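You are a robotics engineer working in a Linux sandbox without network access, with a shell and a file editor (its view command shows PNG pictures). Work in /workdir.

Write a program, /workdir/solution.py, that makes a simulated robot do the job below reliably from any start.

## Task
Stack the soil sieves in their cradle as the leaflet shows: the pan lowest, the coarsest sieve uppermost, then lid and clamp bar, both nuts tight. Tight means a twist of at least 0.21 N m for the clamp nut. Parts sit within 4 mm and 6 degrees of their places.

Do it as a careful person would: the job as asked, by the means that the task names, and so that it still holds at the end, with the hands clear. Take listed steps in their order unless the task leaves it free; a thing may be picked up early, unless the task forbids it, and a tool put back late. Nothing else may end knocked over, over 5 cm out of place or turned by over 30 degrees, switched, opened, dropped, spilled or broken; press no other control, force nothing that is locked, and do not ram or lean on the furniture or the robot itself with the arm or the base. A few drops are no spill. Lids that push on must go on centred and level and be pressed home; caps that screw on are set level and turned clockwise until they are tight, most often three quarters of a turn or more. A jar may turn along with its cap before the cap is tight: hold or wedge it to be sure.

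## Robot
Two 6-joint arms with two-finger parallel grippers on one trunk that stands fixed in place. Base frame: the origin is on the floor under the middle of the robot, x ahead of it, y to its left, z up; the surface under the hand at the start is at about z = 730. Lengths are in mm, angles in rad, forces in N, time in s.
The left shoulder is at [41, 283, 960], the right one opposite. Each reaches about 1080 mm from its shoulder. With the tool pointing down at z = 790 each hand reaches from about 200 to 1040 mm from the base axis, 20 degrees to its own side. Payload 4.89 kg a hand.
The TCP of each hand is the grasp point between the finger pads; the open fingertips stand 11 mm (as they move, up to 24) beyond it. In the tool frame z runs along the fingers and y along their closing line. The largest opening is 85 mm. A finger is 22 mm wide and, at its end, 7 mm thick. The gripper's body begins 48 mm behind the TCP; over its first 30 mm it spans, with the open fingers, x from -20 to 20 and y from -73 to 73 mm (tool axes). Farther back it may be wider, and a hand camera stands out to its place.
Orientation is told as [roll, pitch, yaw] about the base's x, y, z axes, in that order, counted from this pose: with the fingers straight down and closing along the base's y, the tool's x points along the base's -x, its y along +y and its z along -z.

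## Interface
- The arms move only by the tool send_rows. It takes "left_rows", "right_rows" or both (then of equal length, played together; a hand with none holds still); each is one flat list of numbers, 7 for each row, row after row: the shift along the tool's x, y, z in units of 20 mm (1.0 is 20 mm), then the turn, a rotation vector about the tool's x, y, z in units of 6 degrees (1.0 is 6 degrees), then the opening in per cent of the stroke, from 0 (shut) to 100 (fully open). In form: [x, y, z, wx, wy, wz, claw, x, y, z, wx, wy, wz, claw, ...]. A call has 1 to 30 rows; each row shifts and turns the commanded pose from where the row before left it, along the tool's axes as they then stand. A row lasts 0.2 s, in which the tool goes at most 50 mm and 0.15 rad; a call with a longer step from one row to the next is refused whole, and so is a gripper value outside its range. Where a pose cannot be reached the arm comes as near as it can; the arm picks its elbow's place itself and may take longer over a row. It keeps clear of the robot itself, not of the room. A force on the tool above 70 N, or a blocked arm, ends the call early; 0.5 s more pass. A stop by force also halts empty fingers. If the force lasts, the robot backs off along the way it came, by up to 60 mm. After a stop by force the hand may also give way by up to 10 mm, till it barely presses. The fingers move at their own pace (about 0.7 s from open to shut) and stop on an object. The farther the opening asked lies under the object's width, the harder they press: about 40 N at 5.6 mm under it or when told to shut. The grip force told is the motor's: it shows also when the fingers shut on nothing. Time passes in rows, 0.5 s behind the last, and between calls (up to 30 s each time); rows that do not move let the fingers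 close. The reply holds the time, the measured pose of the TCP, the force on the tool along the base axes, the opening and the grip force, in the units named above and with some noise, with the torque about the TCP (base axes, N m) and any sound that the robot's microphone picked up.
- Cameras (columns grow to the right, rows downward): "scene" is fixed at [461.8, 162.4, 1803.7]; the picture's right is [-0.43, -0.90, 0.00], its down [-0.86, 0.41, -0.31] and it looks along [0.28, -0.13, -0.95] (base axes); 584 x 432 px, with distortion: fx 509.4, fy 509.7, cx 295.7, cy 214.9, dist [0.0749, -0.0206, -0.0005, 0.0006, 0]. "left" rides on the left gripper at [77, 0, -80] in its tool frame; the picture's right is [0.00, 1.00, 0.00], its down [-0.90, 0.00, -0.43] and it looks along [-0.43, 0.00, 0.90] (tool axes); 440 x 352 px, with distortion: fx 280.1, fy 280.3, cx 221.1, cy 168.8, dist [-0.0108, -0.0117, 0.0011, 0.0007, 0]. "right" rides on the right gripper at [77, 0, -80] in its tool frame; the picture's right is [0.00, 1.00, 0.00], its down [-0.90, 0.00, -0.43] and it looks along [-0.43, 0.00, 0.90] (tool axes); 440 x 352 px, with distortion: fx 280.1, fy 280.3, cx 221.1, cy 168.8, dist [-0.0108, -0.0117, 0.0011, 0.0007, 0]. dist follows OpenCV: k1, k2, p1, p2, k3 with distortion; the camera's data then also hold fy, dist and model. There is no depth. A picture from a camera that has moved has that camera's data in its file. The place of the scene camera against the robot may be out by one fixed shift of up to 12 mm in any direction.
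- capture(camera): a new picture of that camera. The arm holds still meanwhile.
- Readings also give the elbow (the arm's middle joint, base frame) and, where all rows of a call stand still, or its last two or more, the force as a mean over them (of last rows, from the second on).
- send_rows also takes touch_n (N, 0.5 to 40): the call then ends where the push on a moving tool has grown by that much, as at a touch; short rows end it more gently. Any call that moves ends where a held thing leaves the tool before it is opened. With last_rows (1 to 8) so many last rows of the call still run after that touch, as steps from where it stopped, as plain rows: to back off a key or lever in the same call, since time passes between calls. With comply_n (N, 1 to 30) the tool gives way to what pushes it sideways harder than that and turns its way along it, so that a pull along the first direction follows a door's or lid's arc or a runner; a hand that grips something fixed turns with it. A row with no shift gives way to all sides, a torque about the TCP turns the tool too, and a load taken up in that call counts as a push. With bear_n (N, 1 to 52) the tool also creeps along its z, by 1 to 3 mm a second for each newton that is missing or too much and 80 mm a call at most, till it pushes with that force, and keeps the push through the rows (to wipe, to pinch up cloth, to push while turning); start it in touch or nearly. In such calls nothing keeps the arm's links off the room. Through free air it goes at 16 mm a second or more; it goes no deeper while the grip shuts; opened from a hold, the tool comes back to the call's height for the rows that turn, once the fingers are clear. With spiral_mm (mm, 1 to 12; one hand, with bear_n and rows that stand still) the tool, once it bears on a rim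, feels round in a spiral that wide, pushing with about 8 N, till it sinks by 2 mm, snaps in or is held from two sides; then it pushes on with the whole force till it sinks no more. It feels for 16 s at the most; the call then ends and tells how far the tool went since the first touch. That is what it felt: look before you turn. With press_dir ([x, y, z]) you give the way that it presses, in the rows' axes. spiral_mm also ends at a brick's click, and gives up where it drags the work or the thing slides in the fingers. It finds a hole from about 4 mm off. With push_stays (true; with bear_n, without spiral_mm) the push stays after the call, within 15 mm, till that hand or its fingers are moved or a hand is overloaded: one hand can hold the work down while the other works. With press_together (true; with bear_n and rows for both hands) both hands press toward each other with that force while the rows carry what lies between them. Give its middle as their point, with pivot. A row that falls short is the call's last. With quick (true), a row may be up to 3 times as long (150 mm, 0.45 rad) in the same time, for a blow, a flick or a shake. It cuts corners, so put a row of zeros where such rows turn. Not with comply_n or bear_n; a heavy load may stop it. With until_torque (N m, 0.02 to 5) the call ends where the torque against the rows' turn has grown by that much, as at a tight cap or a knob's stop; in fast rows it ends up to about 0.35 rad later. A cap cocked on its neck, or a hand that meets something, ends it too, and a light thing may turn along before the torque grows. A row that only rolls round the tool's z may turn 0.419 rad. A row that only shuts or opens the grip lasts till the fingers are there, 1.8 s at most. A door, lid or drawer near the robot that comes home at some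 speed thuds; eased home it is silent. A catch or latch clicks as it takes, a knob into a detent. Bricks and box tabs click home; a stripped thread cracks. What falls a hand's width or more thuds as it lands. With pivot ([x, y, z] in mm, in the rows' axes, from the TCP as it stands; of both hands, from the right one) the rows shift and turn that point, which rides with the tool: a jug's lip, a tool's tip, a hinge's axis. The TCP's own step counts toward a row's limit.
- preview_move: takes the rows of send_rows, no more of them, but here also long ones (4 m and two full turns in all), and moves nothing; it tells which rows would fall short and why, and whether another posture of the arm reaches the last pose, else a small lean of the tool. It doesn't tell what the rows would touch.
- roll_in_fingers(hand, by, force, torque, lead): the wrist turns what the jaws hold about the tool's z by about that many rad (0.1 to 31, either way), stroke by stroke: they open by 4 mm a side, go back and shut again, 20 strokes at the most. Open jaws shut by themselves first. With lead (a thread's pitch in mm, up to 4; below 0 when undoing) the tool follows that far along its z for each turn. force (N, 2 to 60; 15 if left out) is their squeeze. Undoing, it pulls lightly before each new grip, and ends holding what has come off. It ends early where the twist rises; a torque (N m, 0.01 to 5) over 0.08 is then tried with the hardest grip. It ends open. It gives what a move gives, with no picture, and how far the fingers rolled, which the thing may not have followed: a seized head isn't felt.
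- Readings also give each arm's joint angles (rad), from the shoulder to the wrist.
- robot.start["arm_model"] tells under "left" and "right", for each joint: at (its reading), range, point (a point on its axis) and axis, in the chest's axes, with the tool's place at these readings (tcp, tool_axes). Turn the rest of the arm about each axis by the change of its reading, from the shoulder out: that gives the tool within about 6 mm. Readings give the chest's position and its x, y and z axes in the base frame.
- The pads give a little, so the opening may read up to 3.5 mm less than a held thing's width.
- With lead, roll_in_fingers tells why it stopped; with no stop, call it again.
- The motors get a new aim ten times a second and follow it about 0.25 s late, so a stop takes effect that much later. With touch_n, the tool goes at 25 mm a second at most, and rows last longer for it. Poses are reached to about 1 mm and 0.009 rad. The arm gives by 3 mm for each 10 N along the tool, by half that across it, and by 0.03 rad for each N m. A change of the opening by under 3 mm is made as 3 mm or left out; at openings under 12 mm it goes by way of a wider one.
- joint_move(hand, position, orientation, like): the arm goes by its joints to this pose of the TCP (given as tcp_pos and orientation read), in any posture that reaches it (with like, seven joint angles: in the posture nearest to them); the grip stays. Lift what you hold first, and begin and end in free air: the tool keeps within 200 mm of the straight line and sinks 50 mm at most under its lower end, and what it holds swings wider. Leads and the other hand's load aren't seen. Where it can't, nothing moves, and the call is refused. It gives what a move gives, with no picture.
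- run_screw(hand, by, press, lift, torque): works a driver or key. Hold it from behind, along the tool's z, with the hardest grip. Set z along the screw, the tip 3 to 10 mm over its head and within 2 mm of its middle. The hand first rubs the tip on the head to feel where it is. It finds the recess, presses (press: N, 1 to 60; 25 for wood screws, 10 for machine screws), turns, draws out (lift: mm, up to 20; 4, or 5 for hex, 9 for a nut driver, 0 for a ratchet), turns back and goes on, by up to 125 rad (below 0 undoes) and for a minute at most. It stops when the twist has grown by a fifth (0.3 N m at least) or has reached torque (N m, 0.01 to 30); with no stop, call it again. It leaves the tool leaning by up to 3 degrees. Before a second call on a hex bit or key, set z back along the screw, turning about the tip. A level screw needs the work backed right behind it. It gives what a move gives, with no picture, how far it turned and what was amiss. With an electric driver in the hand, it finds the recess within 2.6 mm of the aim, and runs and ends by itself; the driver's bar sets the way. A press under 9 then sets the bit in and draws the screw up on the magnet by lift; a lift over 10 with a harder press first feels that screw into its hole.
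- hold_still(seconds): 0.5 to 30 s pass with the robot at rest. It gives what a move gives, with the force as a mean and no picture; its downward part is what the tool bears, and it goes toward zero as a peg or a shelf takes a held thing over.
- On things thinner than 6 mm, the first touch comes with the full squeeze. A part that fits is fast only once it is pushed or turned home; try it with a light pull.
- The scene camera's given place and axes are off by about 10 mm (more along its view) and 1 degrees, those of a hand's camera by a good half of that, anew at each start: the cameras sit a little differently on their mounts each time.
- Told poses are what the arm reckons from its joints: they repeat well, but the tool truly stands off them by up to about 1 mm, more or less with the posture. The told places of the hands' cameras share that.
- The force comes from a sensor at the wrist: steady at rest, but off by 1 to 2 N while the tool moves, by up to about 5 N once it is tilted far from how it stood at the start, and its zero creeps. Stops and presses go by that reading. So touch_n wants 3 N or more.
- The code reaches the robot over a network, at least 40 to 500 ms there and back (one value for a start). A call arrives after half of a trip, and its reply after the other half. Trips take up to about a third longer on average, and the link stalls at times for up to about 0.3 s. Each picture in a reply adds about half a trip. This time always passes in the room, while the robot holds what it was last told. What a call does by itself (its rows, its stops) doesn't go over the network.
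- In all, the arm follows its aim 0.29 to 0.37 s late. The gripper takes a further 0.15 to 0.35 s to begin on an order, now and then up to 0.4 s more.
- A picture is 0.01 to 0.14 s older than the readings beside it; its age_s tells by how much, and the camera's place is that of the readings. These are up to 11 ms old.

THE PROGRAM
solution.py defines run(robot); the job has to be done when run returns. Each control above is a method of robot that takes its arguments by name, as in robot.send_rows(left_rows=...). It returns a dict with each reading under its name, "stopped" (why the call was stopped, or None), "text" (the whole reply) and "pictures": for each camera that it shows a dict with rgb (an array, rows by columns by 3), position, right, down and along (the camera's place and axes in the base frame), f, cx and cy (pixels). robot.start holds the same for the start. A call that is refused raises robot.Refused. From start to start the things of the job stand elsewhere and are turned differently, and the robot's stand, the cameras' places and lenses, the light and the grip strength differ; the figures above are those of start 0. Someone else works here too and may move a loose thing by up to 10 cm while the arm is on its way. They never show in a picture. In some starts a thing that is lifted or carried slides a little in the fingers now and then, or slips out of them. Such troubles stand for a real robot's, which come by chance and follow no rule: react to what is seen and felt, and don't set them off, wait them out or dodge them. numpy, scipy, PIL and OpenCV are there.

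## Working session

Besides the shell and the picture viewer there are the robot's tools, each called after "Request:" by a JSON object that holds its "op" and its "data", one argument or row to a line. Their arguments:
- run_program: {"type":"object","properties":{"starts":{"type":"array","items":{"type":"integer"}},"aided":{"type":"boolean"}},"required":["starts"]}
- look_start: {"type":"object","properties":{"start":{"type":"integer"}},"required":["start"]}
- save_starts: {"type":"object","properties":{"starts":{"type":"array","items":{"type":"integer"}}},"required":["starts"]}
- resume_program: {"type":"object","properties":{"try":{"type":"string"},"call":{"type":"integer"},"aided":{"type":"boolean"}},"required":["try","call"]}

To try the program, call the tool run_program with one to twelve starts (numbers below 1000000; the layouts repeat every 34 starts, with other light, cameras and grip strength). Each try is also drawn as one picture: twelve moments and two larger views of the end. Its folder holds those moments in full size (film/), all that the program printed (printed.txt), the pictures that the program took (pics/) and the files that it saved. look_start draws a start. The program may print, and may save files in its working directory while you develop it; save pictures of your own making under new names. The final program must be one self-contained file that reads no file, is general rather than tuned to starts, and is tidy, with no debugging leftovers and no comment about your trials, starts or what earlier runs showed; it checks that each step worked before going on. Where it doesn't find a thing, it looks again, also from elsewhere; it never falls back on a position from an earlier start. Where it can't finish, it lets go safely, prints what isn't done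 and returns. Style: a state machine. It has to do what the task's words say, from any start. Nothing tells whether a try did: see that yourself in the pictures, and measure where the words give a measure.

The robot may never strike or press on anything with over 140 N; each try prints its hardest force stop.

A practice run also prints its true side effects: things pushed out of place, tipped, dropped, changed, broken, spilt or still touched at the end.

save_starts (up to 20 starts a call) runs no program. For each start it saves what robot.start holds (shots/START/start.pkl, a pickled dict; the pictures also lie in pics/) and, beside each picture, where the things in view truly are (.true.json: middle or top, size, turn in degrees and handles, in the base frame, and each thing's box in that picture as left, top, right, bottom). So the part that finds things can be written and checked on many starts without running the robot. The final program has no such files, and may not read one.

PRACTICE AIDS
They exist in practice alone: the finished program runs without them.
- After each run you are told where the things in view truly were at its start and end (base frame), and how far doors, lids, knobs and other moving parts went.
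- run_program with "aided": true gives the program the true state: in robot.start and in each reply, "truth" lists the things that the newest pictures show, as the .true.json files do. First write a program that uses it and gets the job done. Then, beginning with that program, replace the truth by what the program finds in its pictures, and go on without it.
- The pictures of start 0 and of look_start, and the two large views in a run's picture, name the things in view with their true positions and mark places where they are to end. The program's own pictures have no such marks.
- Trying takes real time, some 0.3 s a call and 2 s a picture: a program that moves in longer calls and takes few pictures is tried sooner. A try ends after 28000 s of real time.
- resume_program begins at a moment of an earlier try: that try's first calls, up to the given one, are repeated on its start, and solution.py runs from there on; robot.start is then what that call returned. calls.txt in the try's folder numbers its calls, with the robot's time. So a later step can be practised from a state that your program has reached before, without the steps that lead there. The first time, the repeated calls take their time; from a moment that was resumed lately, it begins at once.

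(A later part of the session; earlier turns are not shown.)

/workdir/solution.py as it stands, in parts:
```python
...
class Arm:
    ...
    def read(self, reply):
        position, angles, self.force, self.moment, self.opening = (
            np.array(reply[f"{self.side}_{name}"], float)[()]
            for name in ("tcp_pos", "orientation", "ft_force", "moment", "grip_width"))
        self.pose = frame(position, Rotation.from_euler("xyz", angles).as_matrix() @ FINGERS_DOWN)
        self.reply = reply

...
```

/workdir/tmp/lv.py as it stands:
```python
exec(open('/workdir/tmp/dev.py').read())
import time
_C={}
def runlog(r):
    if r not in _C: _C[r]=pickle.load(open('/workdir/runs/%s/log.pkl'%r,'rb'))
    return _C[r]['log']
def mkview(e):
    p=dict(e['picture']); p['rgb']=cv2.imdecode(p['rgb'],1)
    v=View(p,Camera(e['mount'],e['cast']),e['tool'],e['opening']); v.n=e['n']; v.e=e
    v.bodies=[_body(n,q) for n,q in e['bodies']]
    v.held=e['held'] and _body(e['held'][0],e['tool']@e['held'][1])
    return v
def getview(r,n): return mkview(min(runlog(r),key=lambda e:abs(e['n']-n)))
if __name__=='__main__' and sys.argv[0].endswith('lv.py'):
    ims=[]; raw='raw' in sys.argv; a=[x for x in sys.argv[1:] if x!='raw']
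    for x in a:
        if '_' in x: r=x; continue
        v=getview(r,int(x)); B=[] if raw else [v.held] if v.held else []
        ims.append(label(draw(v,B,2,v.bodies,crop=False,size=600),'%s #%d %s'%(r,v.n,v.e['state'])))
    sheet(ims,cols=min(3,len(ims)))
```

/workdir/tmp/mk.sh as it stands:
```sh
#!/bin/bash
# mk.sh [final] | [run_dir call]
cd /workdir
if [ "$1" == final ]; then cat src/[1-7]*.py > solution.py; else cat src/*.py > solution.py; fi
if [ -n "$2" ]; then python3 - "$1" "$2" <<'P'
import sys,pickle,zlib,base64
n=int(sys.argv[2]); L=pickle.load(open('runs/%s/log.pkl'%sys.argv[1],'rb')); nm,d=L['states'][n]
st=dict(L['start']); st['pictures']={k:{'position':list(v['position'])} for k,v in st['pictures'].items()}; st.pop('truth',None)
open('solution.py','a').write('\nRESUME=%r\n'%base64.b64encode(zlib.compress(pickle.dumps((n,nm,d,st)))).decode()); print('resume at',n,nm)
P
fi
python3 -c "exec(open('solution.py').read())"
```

```bash
cd /workdir && ls src && tmp/mk.sh && python3 -c "import ast;ast.parse(open('solution.py').read())" && sed -n 330,402p src/70_job.py && awk 'length>120{print FILENAME": "FNR": "length}' src/*.py
```

```text
10_geometry.py
20_shapes.py
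30_vision.py
40_finding.py
50_arm.py
60_planning.py
70_job.py
90_dev.py

    # Bringing the cradle within reach.

    def plan_tow(self):
        """The arm, the grip on a post, the way to draw it, and where the cradle should then stand."""
        rim, options = self.cradle.shape.skin[self.cradle.shape.skin[:, 2] < 3], []
        for end, bearing in product((-1, 1), np.radians(range(105, 256, 15))):
            direction, crowding = compass(bearing), 0.0
            for k, pose in enumerate(towed(self.cradle, end, 240 * direction), 1):
                points = apply(pose, rim)
                nearest = min([body.distance(points + 10 * UP).min() for body in self.loose] + [50])
                crowding += max(12 - self.ground.room(points).min(), 0) * min(k / 3, 1) + max(20 - nearest, 0)
                crowding += max(self.front - 10 - points[:, 0].min(), 0)
                if self.handy(pose, 22):
                    options.append((10 * k + 3 * crowding, end, 10 * k * direction, pose))
                    break
        for _, end, way, pose in sorted(options, key=lambda option: option[0]):
            arms = sorted(self.arms, key=lambda arm: -arm.outward * pose[1, 3])
            for yaw, arm in product((0, -0.4, 0.4, -0.8, 0.8), arms):
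                grip = post_grip(self.cradle, end, yaw)
                if all(self.clear_at_post(arm, self.cradle.at(stand), end, moved(grip, shift))
                       for stand, shift in ((self.cradle.pose, 0 * way), (pose, way))):
                    return arm, end, yaw, way
        return None

    def clear_at_post(self, arm, cradle, end, grip):
        """Whether the arm can come down to this grip on a post, and leave it again."""
        change = cradle.pose @ inverse(self.cradle.pose)
        bodies = [other_post(cradle, end), *self.loose, *(body.at(change @ body.pose) for body in self.stack)]
        room = Room(arm, self.table, bodies, 50)
        poses = [grip, *(moved(backed(grip, 60), UP * rise) for rise in (0, 40, 80, 120))]
        return all(arm.reaches(pose) and room.gap(pose) > 10 for pose in poses)

    def draw_cradle(self):
        """Draw the cradle nearer by one of its posts."""
        plan = self.plan_tow()
        if not plan:
            return State.CHOOSE
        arm, end, yaw, way = plan
        self.use(arm)
        arm.grip(50)
        grip = post_grip(self.cradle, end, yaw)
        self.travel(backed(grip, 60))
        if arm.go(grip, pace=8, touch_n=6) and 4 < arm.grip(0) < 14:
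            start = arm.pose
            arm.go(moved(arm.aim, way), pace=5, touch_n=25)
            drawn = (arm.pose - start)[:3, 3] * (1, 1, 0)
            self.shift_cradle(self.cradle.at([self.cradle.pose, *towed(self.cradle, end, drawn)][-1]))
        arm.grip(50)
        self.move(backed(arm.aim, 60), 20)
        arm.grip(STROKE)
        return State.CHECK if self.stack else State.CALIBRATE

    # Taking a part.

    def rake(self):
        """Draw a bar that lies too far out, or stands on its edge, toward the robot."""
        arm = self.arm
        pose, ahead = behind(self.part, arm.heading(self.part.pose), arm.grip(40))
        self.travel(arm.drawn_in(moved(pose, UP * 25), 2))
        arm.go(arm.drawn_in(pose, 2), pace=4, touch_n=4)
        arm.go(moved(arm.aim, -46 * ahead), pace=4, touch_n=8)
        self.move(moved(arm.aim, UP * APPROACH + 5 * ahead), 8)
        return State.SEARCH

    def let_go(self, rise=APPROACH):
        """Open the fingers and draw them back."""
        self.held = None
        self.arm.grip(HOLDS[self.part.shape].opening)
        self.move(self.arm.drawn_in(moved(self.arm.aim, UP * rise), 2), 12)

    def plan_grip(self):
        return choose_grip(self.room(HOLDS[self.part.shape].opening, self.part), self.part, APPROACH, self.shunned)
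src/40_finding.py: 191: 122
src/70_job.py: 512: 121
src/90_dev.py: 22: 126
src/90_dev.py: 23: 251
src/90_dev.py: 24: 138
src/90_dev.py: 33: 274
src/90_dev.py: 38: 379
src/90_dev.py: 48: 136
src/90_dev.py: 49: 153
src/90_dev.py: 51: 131
src/90_dev.py: 63: 187
src/90_dev.py: 67: 244
src/90_dev.py: 69: 134
src/90_dev.py: 81: 141
src/90_dev.py: 82: 178
```

Request:
{"op": "run_program", "data": {
  "starts": [4,41,43,51,36,53,35,37,39,40,44,46]
}}

```text
start 4: the program ran to its end; ended at 1842 s after 788 calls; force stops 0; side effects: none; picture: runs/027_start4/film.png
truly, at the start (base frame, mm): sieve cradle middle [874.0, -2.0, 827.0], turned -5.0 degrees; sieve pan middle [820.0, 323.0, 749.0], turned -92.0 degrees; yellow soil sieve middle [704.0, -205.0, 752.0], turned -25.0 degrees; blue soil sieve middle [817.0, 207.0, 752.0], turned -106.0 degrees; red soil sieve middle [845.0, -388.0, 752.0], turned -170.0 degrees; green soil sieve middle [656.0, 349.0, 752.0], turned 108.0 degrees; orange soil sieve middle [828.0, -224.0, 752.0], turned -95.0 degrees; purple soil sieve middle [653.0, 208.0, 752.0], turned 154.0 degrees; sieve lid middle [720.0, -373.0, 752.0], turned -131.0 degrees; clamp bar middle [938.0, 364.0, 746.0], turned -106.0 degrees; clamp nut middle [906.0, -175.0, 746.0], turned 118.0 degrees; clamp nut middle [926.0, -232.0, 746.0], turned -119.0 degrees; clamp board middle [811.0, -283.0, 734.0], turned -87.0 degrees; sieve board middle [798.0, 266.0, 737.0], turned -92.0 degrees
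truly, at the end (base frame, mm): sieve cradle middle [784.0, -14.0, 827.0], turned -24.0 degrees; sieve pan middle [784.0, -14.0, 753.0], turned -76.0 degrees; yellow soil sieve middle [784.0, -15.0, 772.0], turned -5.0 degrees; blue soil sieve middle [784.0, -15.0, 794.0], turned -100.0 degrees; red soil sieve middle [783.0, -16.0, 816.0], turned -149.0 degrees; green soil sieve middle [783.0, -15.0, 838.0], turned 119.0 degrees; orange soil sieve middle [782.0, -15.0, 860.0], turned -74.0 degrees; purple soil sieve middle [783.0, -15.0, 882.0], turned 127.0 degrees; sieve lid middle [783.0, -14.0, 904.0], turned -95.0 degrees; clamp bar middle [784.0, -14.0, 907.0], turned 155.0 degrees; clamp nut middle [724.0, 13.0, 921.0], turned 129.0 degrees; clamp nut middle [844.0, -41.0, 921.0], turned -112.0 degrees; sieve board middle [798.0, 266.0, 737.0], turned -92.0 degrees; clamp board middle [811.0, -283.0, 734.0], turned -87.0 degrees
#261 CARRY: stopped in row 5 (left hand): the held thing left the tool
#788 done: the sieves are stacked and clamped

start 41: the program ran to its end; ended at 1592 s after 768 calls; force stops 0; side effects: none; picture: runs/027_start41/film.png
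truly, at the start (base frame, mm): sieve cradle middle [874.0, 6.0, 827.0], turned 25.0 degrees; sieve pan middle [826.0, 308.0, 749.0], turned -85.0 degrees; yellow soil sieve middle [691.0, -219.0, 750.0], turned -53.0 degrees; blue soil sieve middle [836.0, 192.0, 752.0], turned -99.0 degrees; red soil sieve middle [820.0, -408.0, 752.0], turned -85.0 degrees; green soil sieve middle [683.0, 335.0, 752.0], turned 167.0 degrees; orange soil sieve middle [826.0, -253.0, 752.0], turned -147.0 degrees; purple soil sieve middle [673.0, 131.0, 752.0], turned 143.0 degrees; sieve lid middle [642.0, -479.0, 751.0], turned 31.0 degrees; clamp bar middle [931.0, 258.0, 751.0], turned -85.0 degrees; clamp nut middle [941.0, -245.0, 746.0], turned -112.0 degrees; clamp nut middle [725.0, -317.0, 746.0], turned -180.0 degrees; sieve board middle [811.0, 248.0, 737.0], turned -85.0 degrees; clamp board middle [800.0, -350.0, 734.0], turned -90.0 degrees
truly, at the end (base frame, mm): sieve cradle middle [766.0, -26.0, 827.0], turned 18.0 degrees; sieve pan middle [766.0, -26.0, 753.0], turned -112.0 degrees; yellow soil sieve middle [766.0, -26.0, 772.0], turned -11.0 degrees; blue soil sieve middle [766.0, -26.0, 794.0], turned -127.0 degrees; red soil sieve middle [765.0, -26.0, 816.0], turned -7.0 degrees; green soil sieve middle [765.0, -26.0, 837.0], turned 132.0 degrees; orange soil sieve middle [764.0, -26.0, 859.0], turned -89.0 degrees; purple soil sieve middle [764.0, -26.0, 881.0], turned 169.0 degrees; sieve lid middle [765.0, -25.0, 904.0], turned 82.0 degrees; clamp bar middle [766.0, -26.0, 906.0], turned 18.0 degrees; clamp nut middle [703.0, -46.0, 920.0], turned 36.0 degrees; clamp nut middle [829.0, -6.0, 920.0], turned -67.0 degrees; clamp board middle [800.0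, -350.0, 734.0], turned -90.0 degrees
#339 CARRY: stopped in row 8 (left hand): the held thing left the tool
#447 CARRY: stopped in row 7 (left hand): the held thing left the tool
#552 CARRY: stopped in row 7 (left hand): the held thing left the tool
#768 done: the sieves are stacked and clamped

start 43: the program ran to its end; ended at 1709 s after 676 calls; force stops 0; side effects: none; picture: runs/027_start43/film.png
truly, at the start (base frame, mm): sieve cradle middle [869.0, 48.0, 827.0], turned 145.0 degrees; sieve pan middle [838.0, 397.0, 749.0], turned -91.0 degrees; yellow soil sieve middle [697.0, -136.0, 752.0], turned -159.0 degrees; blue soil sieve middle [832.0, 241.0, 752.0], turned 64.0 degrees; red soil sieve middle [766.0, -351.0, 752.0], turned -96.0 degrees; green soil sieve middle [690.0, 400.0, 752.0], turned -134.0 degrees; orange soil sieve middle [858.0, -160.0, 752.0], turned 51.0 degrees; purple soil sieve middle [657.0, 242.0, 750.0], turned -26.0 degrees; sieve lid middle [656.0, -318.0, 752.0], turned -171.0 degrees; clamp bar middle [934.0, 442.0, 746.0], turned 87.0 degrees; clamp nut middle [845.0, -329.0, 746.0], turned 154.0 degrees; clamp nut middle [960.0, -350.0, 739.0], turned -110.0 degrees; sieve board middle [817.0, 339.0, 737.0], turned -91.0 degrees; clamp board middle [800.0, -250.0, 734.0], turned -90.0 degrees
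truly, at the end (base frame, mm): sieve cradle middle [740.0, 9.0, 827.0], turned -178.0 degrees; sieve pan middle [740.0, 9.0, 753.0], turned -144.0 degrees; yellow soil sieve middle [740.0, 9.0, 772.0], turned -132.0 degrees; blue soil sieve middle [740.0, 9.0, 794.0], turned 26.0 degrees; red soil sieve middle [740.0, 9.0, 816.0], turned -57.0 degrees; green soil sieve middle [740.0, 9.0, 837.0], turned 174.0 degrees; orange soil sieve middle [740.0, 9.0, 859.0], turned 78.0 degrees; purple soil sieve middle [739.0, 9.0, 881.0], turned -49.0 degrees; sieve lid middle [739.0, 8.0, 904.0], turned -149.0 degrees; clamp bar middle [740.0, 8.0, 906.0], turned 2.0 degrees; clamp nut middle [806.0, 11.0, 920.0], turned -55.0 degrees; clamp nut middle [674.0, 6.0, 920.0], turned 7.0 degrees; sieve board middle [817.0, 339.0, 737.0], turned -91.0 degrees
#676 done: the sieves are stacked and clamped

start 51: the program ran to its end; ended at 1478 s after 665 calls; force stops 0; side effects: none; picture: runs/027_start51/film.png
truly, at the start (base frame, mm): sieve cradle middle [865.0, -98.0, 827.0], turned 93.0 degrees; sieve pan middle [824.0, 288.0, 749.0], turned -88.0 degrees; yellow soil sieve middle [682.0, -320.0, 752.0], turned 32.0 degrees; blue soil sieve middle [838.0, 119.0, 752.0], turned 75.0 degrees; red soil sieve middle [826.0, -502.0, 752.0], turned 72.0 degrees; green soil sieve middle [708.0, 305.0, 752.0], turned 74.0 degrees; orange soil sieve middle [831.0, -300.0, 752.0], turned 94.0 degrees; purple soil sieve middle [670.0, 123.0, 752.0], turned -141.0 degrees; sieve lid middle [674.0, -482.0, 752.0], turned 44.0 degrees; clamp bar middle [924.0, 329.0, 746.0], turned -73.0 degrees; clamp nut middle [951.0, -290.0, 746.0], turned 44.0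 degrees; clamp nut middle [934.0, -505.0, 746.0], turned 122.0 degrees; clamp board middle [808.0, -406.0, 734.0], turned -87.0 degrees; sieve board middle [806.0, 230.0, 737.0], turned -88.0 degrees
truly, at the end (base frame, mm): sieve cradle middle [798.0, -33.0, 827.0], turned 122.0 degrees; sieve pan middle [798.0, -33.0, 753.0], turned -98.0 degrees; yellow soil sieve middle [798.0, -33.0, 772.0], turned 24.0 degrees; blue soil sieve middle [798.0, -33.0, 794.0], turned 71.0 degrees; red soil sieve middle [798.0, -32.0, 816.0], turned 73.0 degrees; green soil sieve middle [797.0, -32.0, 838.0], turned 57.0 degrees; orange soil sieve middle [797.0, -32.0, 860.0], turned 85.0 degrees; purple soil sieve middle [797.0, -32.0, 882.0], turned -149.0 degrees; sieve lid middle [798.0, -33.0, 904.0], turned 46.0 degrees; clamp bar middle [798.0, -34.0, 907.0], turned -58.0 degrees; clamp nut middle [763.0, 23.0, 921.0], turned 13.0 degrees; clamp nut middle [833.0, -89.0, 921.0], turned 7.0 degrees; clamp board middle [808.0, -406.0, 734.0], turned -87.0 degrees
#665 done: the sieves are stacked and clamped

start 36: the program ran to its end; ended at 1377 s after 643 calls; force stops 0; side effects: none; picture: runs/027_start36/film.png
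truly, at the start (base frame, mm): sieve cradle middle [822.0, 55.0, 827.0], turned -171.0 degrees; sieve pan middle [939.0, 457.0, 749.0], turned -107.0 degrees; yellow soil sieve middle [689.0, -151.0, 750.0], turned 0.0 degrees; blue soil sieve middle [873.0, 283.0, 752.0], turned 17.0 degrees; red soil sieve middle [982.0, -382.0, 750.0], turned 118.0 degrees; green soil sieve middle [833.0, 467.0, 752.0], turned -175.0 degrees; orange soil sieve middle [873.0, -229.0, 752.0], turned -98.0 degrees; purple soil sieve middle [691.0, 239.0, 750.0], turned 81.0 degrees; sieve lid middle [724.0, -312.0, 752.0], turned -80.0 degrees; clamp bar middle [981.0, 253.0, 746.0], turned -100.0 degrees; clamp nut middle [899.0, -119.0, 742.0], turned 141.0 degrees; clamp nut middle [877.0, -337.0, 746.0], turned -39.0 degrees; sieve board middle [850.0, 350.0, 737.0], turned -90.0 degrees
truly, at the end (base frame, mm): sieve cradle middle [750.0, -2.0, 827.0], turned -152.0 degrees; sieve pan middle [750.0, -1.0, 753.0], turned -145.0 degrees; yellow soil sieve middle [749.0, -2.0, 772.0], turned -31.0 degrees; purple soil sieve middle [749.0, -2.0, 882.0], turned 69.0 degrees; sieve lid middle [749.0, -2.0, 904.0], turned -57.0 degrees; clamp bar middle [750.0, -2.0, 907.0], turned -152.0 degrees; clamp nut middle [808.0, 30.0, 921.0], turned 112.0 degrees; sieve board middle [850.0, 350.0, 737.0], turned -90.0 degrees
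#643 done: the sieves are stacked and clamped

start 53: the program ran to its end; ended at 2034 s after 874 calls; force stops 0; side effects: none; picture: runs/027_start53/film.png
truly, at the start (base frame, mm): sieve cradle middle [811.0, -95.0, 827.0], turned 113.0 degrees; sieve pan middle [811.0, 294.0, 749.0], turned -83.0 degrees; yellow soil sieve middle [683.0, -264.0, 752.0], turned -96.0 degrees; blue soil sieve middle [844.0, 128.0, 752.0], turned -122.0 degrees; red soil sieve middle [832.0, -412.0, 752.0], turned -84.0 degrees; green soil sieve middle [697.0, 280.0, 752.0], turned -66.0 degrees; orange soil sieve middle [830.0, -296.0, 752.0], turned -97.0 degrees; purple soil sieve middle [647.0, 152.0, 750.0], turned -103.0 degrees; sieve lid middle [668.0, -416.0, 752.0], turned -159.0 degrees; clamp bar middle [923.0, 307.0, 750.0], turned 84.0 degrees; clamp nut middle [907.0, -348.0, 746.0], turned 97.0 degrees; clamp nut middle [952.0, -409.0, 746.0], turned 140.0 degrees; sieve board middle [798.0, 234.0, 737.0], turned -83.0 degrees; clamp board middle [811.0, -354.0, 734.0], turned -89.0 degrees
truly, at the end (base frame, mm): sieve cradle middle [791.0, -45.0, 827.0], turned 111.0 degrees; sieve pan middle [790.0, -45.0, 753.0], turned -107.0 degrees; yellow soil sieve middle [790.0, -45.0, 772.0], turned -119.0 degrees; blue soil sieve middle [790.0, -45.0, 794.0], turned -141.0 degrees; red soil sieve middle [789.0, -45.0, 816.0], turned -103.0 degrees; green soil sieve middle [789.0, -45.0, 837.0], turned -106.0 degrees; orange soil sieve middle [789.0, -44.0, 859.0], turned -115.0 degrees; purple soil sieve middle [789.0, -45.0, 881.0], turned 168.0 degrees; sieve lid middle [790.0, -45.0, 904.0], turned -167.0 degrees; clamp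 bar middle [792.0, -45.0, 906.0], turned -69.0 degrees; clamp nut middle [767.0, 17.0, 920.0], turned -108.0 degrees; clamp nut middle [815.0, -106.0, 920.0], turned -78.0 degrees; clamp board middle [811.0, -354.0, 734.0], turned -89.0 degrees
#874 done: the sieves are stacked and clamped

start 35: the program ran to its end; ended at 1551 s after 755 calls; force stops 0; side effects: none; picture: runs/027_start35/film.png
truly, at the start (base frame, mm): sieve cradle middle [860.0, -37.0, 827.0], turned 51.0 degrees; sieve pan middle [838.0, 368.0, 748.0], turned -110.0 degrees; yellow soil sieve middle [678.0, -309.0, 752.0], turned -163.0 degrees; blue soil sieve middle [810.0, 132.0, 752.0], turned -95.0 degrees; red soil sieve middle [850.0, -426.0, 752.0], turned 137.0 degrees; green soil sieve middle [679.0, 278.0, 752.0], turned -147.0 degrees; orange soil sieve middle [829.0, -274.0, 752.0], turned -103.0 degrees; purple soil sieve middle [698.0, 137.0, 752.0], turned 68.0 degrees; sieve lid middle [665.0, -431.0, 752.0], turned -45.0 degrees; clamp bar middle [911.0, 179.0, 750.0], turned -79.0 degrees; clamp nut middle [967.0, -316.0, 741.0], turned 13.0 degrees; clamp nut middle [951.0, -232.0, 746.0], turned -73.0 degrees; clamp board middle [804.0, -330.0, 734.0], turned -95.0 degrees; sieve board middle [807.0, 244.0, 737.0], turned -94.0 degrees
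truly, at the end (base frame, mm): sieve cradle middle [783.0, -54.0, 827.0], turned 30.0 degrees; sieve pan middle [783.0, -54.0, 753.0], turned -143.0 degrees; yellow soil sieve middle [783.0, -54.0, 772.0], turned -177.0 degrees; blue soil sieve middle [783.0, -55.0, 794.0], turned -98.0 degrees; red soil sieve middle [784.0, -55.0, 816.0], turned 139.0 degrees; green soil sieve middle [784.0, -55.0, 838.0], turned -162.0 degrees; orange soil sieve middle [783.0, -54.0, 860.0], turned -112.0 degrees; purple soil sieve middle [783.0, -54.0, 882.0], turned 77.0 degrees; sieve lid middle [783.0, -54.0, 904.0], turned 80.0 degrees; clamp bar middle [783.0, -54.0, 907.0], turned 30.0 degrees; clamp nut middle [725.0, -86.0, 921.0], turned -113.0 degrees; clamp nut middle [840.0, -21.0, 921.0], turned -112.0 degrees; clamp board middle [804.0, -330.0, 734.0], turned -95.0 degrees
#755 done: the sieves are stacked and clamped

start 37: the program ran to its end; ended at 1147 s after 751 calls; force stops 0; side effects: none; picture: runs/027_start37/film.png
truly, at the start (base frame, mm): sieve cradle middle [763.0, -48.0, 827.0], turned 139.0 degrees; sieve pan middle [820.0, 274.0, 749.0], turned -94.0 degrees; yellow soil sieve middle [723.0, -240.0, 751.0], turned 147.0 degrees; blue soil sieve middle [811.0, 159.0, 752.0], turned -108.0 degrees; red soil sieve middle [908.0, -477.0, 752.0], turned 92.0 degrees; green soil sieve middle [675.0, 331.0, 752.0], turned -125.0 degrees; orange soil sieve middle [929.0, -232.0, 750.0], turned 95.0 degrees; purple soil sieve middle [683.0, 155.0, 752.0], turned -75.0 degrees; sieve lid middle [688.0, -429.0, 752.0], turned 94.0 degrees; clamp bar middle [913.0, 302.0, 747.0], turned -86.0 degrees; clamp nut middle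 [911.0, -360.0, 746.0], turned -75.0 degrees; clamp nut middle [830.0, -322.0, 746.0], turned -93.0 degrees; sieve board middle [795.0, 218.0, 737.0], turned -94.0 degrees; clamp board middle [814.0, -364.0, 734.0], turned -89.0 degrees
truly, at the end (base frame, mm): sieve cradle middle [763.0, -48.0, 827.0], turned 139.0 degrees; sieve pan middle [762.0, -48.0, 753.0], turned -94.0 degrees; yellow soil sieve middle [762.0, -47.0, 772.0], turned 155.0 degrees; blue soil sieve middle [762.0, -47.0, 794.0], turned -89.0 degrees; red soil sieve middle [761.0, -46.0, 816.0], turned 117.0 degrees; green soil sieve middle [761.0, -46.0, 838.0], turned -125.0 degrees; orange soil sieve middle [761.0, -45.0, 860.0], turned 105.0 degrees; purple soil sieve middle [760.0, -45.0, 882.0], turned 78.0 degrees; sieve lid middle [688.0, -429.0, 752.0], turned 94.0 degrees; clamp bar middle [913.0, 302.0, 747.0], turned -86.0 degrees; clamp nut middle [911.0, -360.0, 746.0], turned -75.0 degrees; clamp nut middle [830.0, -322.0, 746.0], turned -93.0 degrees; clamp board middle [814.0, -364.0, 734.0], turned -89.0 degrees
#749 giving up: no progress in INSPECT
#751 not done: purple sieve, lid, bar, nut, nut, tightening

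start 39: the program ran to its end; ended at 1458 s after 628 calls; force stops 0; side effects: none; picture: runs/027_start39/film.png
truly, at the start (base frame, mm): sieve cradle middle [780.0, 39.0, 827.0], turned -114.0 degrees; sieve pan middle [813.0, 370.0, 749.0], turned -87.0 degrees; yellow soil sieve middle [709.0, -200.0, 752.0], turned -41.0 degrees; blue soil sieve middle [863.0, 232.0, 752.0], turned 123.0 degrees; red soil sieve middle [918.0, -429.0, 750.0], turned -76.0 degrees; green soil sieve middle [700.0, 391.0, 752.0], turned 95.0 degrees; orange soil sieve middle [838.0, -170.0, 750.0], turned 127.0 degrees; purple soil sieve middle [703.0, 249.0, 752.0], turned -90.0 degrees; sieve lid middle [688.0, -396.0, 752.0], turned 31.0 degrees; clamp bar middle [951.0, 412.0, 743.0], turned 167.0 degrees; clamp nut middle [859.0, -281.0, 746.0], turned -91.0 degrees; clamp nut middle [809.0, -353.0, 746.0], turned 135.0 degrees; clamp board middle [800.0, -300.0, 734.0], turned -90.0 degrees; sieve board middle [796.0, 311.0, 737.0], turned -87.0 degrees
truly, at the end (base frame, mm): sieve cradle middle [759.0, -15.0, 827.0], turned -108.0 degrees; yellow soil sieve middle [758.0, -14.0, 772.0], turned -19.0 degrees; blue soil sieve middle [757.0, -14.0, 794.0], turned 65.0 degrees; red soil sieve middle [757.0, -15.0, 816.0], turned -40.0 degrees; green soil sieve middle [757.0, -15.0, 838.0], turned 22.0 degrees; purple soil sieve middle [758.0, -16.0, 882.0], turned -163.0 degrees; sieve lid middle [758.0, -16.0, 904.0], turned 74.0 degrees; clamp bar middle [759.0, -15.0, 907.0], turned 72.0 degrees; clamp nut middle [739.0, -77.0, 921.0], turned -165.0 degrees; clamp nut middle [779.0, 48.0, 921.0], turned 25.0 degrees; clamp board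 middle [800.0, -300.0, 734.0], turned -90.0 degrees
#628 done: the sieves are stacked and clamped

start 40: the program ran to its end; ended at 1476 s after 648 calls; force stops 0; side effects: none; picture: runs/027_start40/film.png
truly, at the start (base frame, mm): sieve cradle middle [877.0, -58.0, 827.0], turned -125.0 degrees; sieve pan middle [805.0, 370.0, 749.0], turned -83.0 degrees; yellow soil sieve middle [643.0, -218.0, 751.0], turned 130.0 degrees; blue soil sieve middle [833.0, 266.0, 752.0], turned -2.0 degrees; red soil sieve middle [843.0, -426.0, 751.0], turned 127.0 degrees; green soil sieve middle [687.0, 379.0, 752.0], turned 129.0 degrees; orange soil sieve middle [820.0, -242.0, 752.0], turned -98.0 degrees; purple soil sieve middle [671.0, 178.0, 752.0], turned -164.0 degrees; sieve lid middle [694.0, -397.0, 752.0], turned 50.0 degrees; clamp bar middle [909.0, 385.0, 750.0], turned 104.0 degrees; clamp nut middle [961.0, -204.0, 741.0], turned -72.0 degrees; clamp nut middle [933.0, -396.0, 746.0], turned -155.0 degrees; clamp board middle [800.0, -300.0, 734.0], turned -90.0 degrees; sieve board middle [792.0, 310.0, 737.0], turned -83.0 degrees
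truly, at the end (base frame, mm): sieve cradle middle [780.0, -53.0, 827.0], turned -161.0 degrees; sieve pan middle [780.0, -53.0, 753.0], turned -94.0 degrees; yellow soil sieve middle [780.0, -53.0, 772.0], turned -168.0 degrees; blue soil sieve middle [781.0, -53.0, 794.0], turned -30.0 degrees; red soil sieve middle [781.0, -53.0, 816.0], turned -155.0 degrees; green soil sieve middle [781.0, -54.0, 838.0], turned 88.0 degrees; orange soil sieve middle [780.0, -54.0, 860.0], turned -40.0 degrees; purple soil sieve middle [780.0, -54.0, 882.0], turned -170.0 degrees; sieve lid middle [779.0, -54.0, 904.0], turned 85.0 degrees; clamp bar middle [780.0, -53.0, 907.0], turned -161.0 degrees; clamp nut middle [842.0, -32.0, 921.0], turned -58.0 degrees; clamp nut middle [717.0, -74.0, 921.0], turned 164.0 degrees; sieve board middle [792.0, 310.0, 737.0], turned -83.0 degrees; clamp board middle [800.0, -300.0, 734.0], turned -90.0 degrees
#648 done: the sieves are stacked and clamped

start 44: the program ran to its end; ended at 1359 s after 632 calls; force stops 0; side effects: none; picture: runs/027_start44/film.png
truly, at the start (base frame, mm): sieve cradle middle [742.0, -82.0, 827.0], turned -142.0 degrees; sieve pan middle [844.0, 306.0, 749.0], turned 158.0 degrees; yellow soil sieve middle [953.0, -407.0, 752.0], turned 122.0 degrees; blue soil sieve middle [837.0, 122.0, 752.0], turned 83.0 degrees; red soil sieve middle [824.0, -435.0, 752.0], turned -90.0 degrees; green soil sieve middle [733.0, 302.0, 752.0], turned 176.0 degrees; orange soil sieve middle [798.0, -302.0, 752.0], turned 167.0 degrees; purple soil sieve middle [690.0, 144.0, 752.0], turned 91.0 degrees; sieve lid middle [668.0, -364.0, 752.0], turned -79.0 degrees; clamp bar middle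 [923.0, 229.0, 751.0], turned -96.0 degrees; clamp nut middle [952.0, -295.0, 746.0], turned 123.0 degrees; clamp nut middle [907.0, -522.0, 738.0], turned 8.0 degrees; sieve board middle [804.0, 241.0, 737.0], turned -96.0 degrees; clamp board middle [809.0, -375.0, 734.0], turned -95.0 degrees
truly, at the end (base frame, mm): sieve cradle middle [742.0, -82.0, 827.0], turned -142.0 degrees; sieve pan middle [741.0, -81.0, 753.0], turned 147.0 degrees; yellow soil sieve middle [741.0, -81.0, 772.0], turned 131.0 degrees; orange soil sieve middle [740.0, -82.0, 860.0], turned 146.0 degrees; purple soil sieve middle [741.0, -82.0, 882.0], turned 105.0 degrees; sieve lid middle [741.0, -82.0, 904.0], turned -61.0 degrees; clamp bar middle [742.0, -82.0, 907.0], turned -142.0 degrees; clamp board middle [809.0, -376.0, 734.0], turned -95.0 degrees
#632 done: the sieves are stacked and clamped

start 46: the program ran to its end; ended at 1502 s after 624 calls; force stops 0; side effects: none; picture: runs/027_start46/film.png
truly, at the start (base frame, mm): sieve cradle middle [743.0, -51.0, 827.0], turned 100.0 degrees; sieve pan middle [814.0, 371.0, 749.0], turned -86.0 degrees; yellow soil sieve middle [678.0, -242.0, 752.0], turned 76.0 degrees; blue soil sieve middle [751.0, 217.0, 752.0], turned 94.0 degrees; red soil sieve middle [833.0, -347.0, 752.0], turned -86.0 degrees; green soil sieve middle [691.0, 407.0, 752.0], turned -99.0 degrees; orange soil sieve middle [835.0, -231.0, 752.0], turned -99.0 degrees; purple soil sieve middle [646.0, 249.0, 751.0], turned -90.0 degrees; sieve lid middle [718.0, -345.0, 752.0], turned -91.0 degrees; clamp bar middle [957.0, 323.0, 743.0], turned -156.0 degrees; clamp nut middle [916.0, -218.0, 746.0], turned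 -158.0 degrees; clamp nut middle [916.0, -419.0, 742.0], turned -30.0 degrees; clamp board middle [814.0, -288.0, 734.0], turned -91.0 degrees; sieve board middle [798.0, 312.0, 737.0], turned -86.0 degrees
truly, at the end (base frame, mm): sieve cradle middle [743.0, -51.0, 827.0], turned 100.0 degrees; sieve pan middle [743.0, -51.0, 753.0], turned -116.0 degrees; yellow soil sieve middle [743.0, -50.0, 772.0], turned 127.0 degrees; blue soil sieve middle [743.0, -50.0, 794.0], turned 65.0 degrees; red soil sieve middle [742.0, -50.0, 816.0], turned -36.0 degrees; green soil sieve middle [741.0, -50.0, 838.0], turned -144.0 degrees; orange soil sieve middle [741.0, -50.0, 860.0], turned -49.0 degrees; purple soil sieve middle [741.0, -51.0, 882.0], turned -129.0 degrees; sieve lid middle [741.0, -50.0, 904.0], turned -31.0 degrees; clamp bar middle [742.0, -51.0, 907.0], turned 100.0 degrees; clamp nut middle [754.0, -115.0, 921.0], turned 157.0 degrees; clamp nut middle [731.0, 14.0, 921.0], turned -109.0 degrees; sieve board middle [798.0, 312.0, 737.0], turned -86.0 degrees; clamp board middle [814.0, -288.0, 734.0], turned -91.0 degrees
#624 done: the sieves are stacked and clamped
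```

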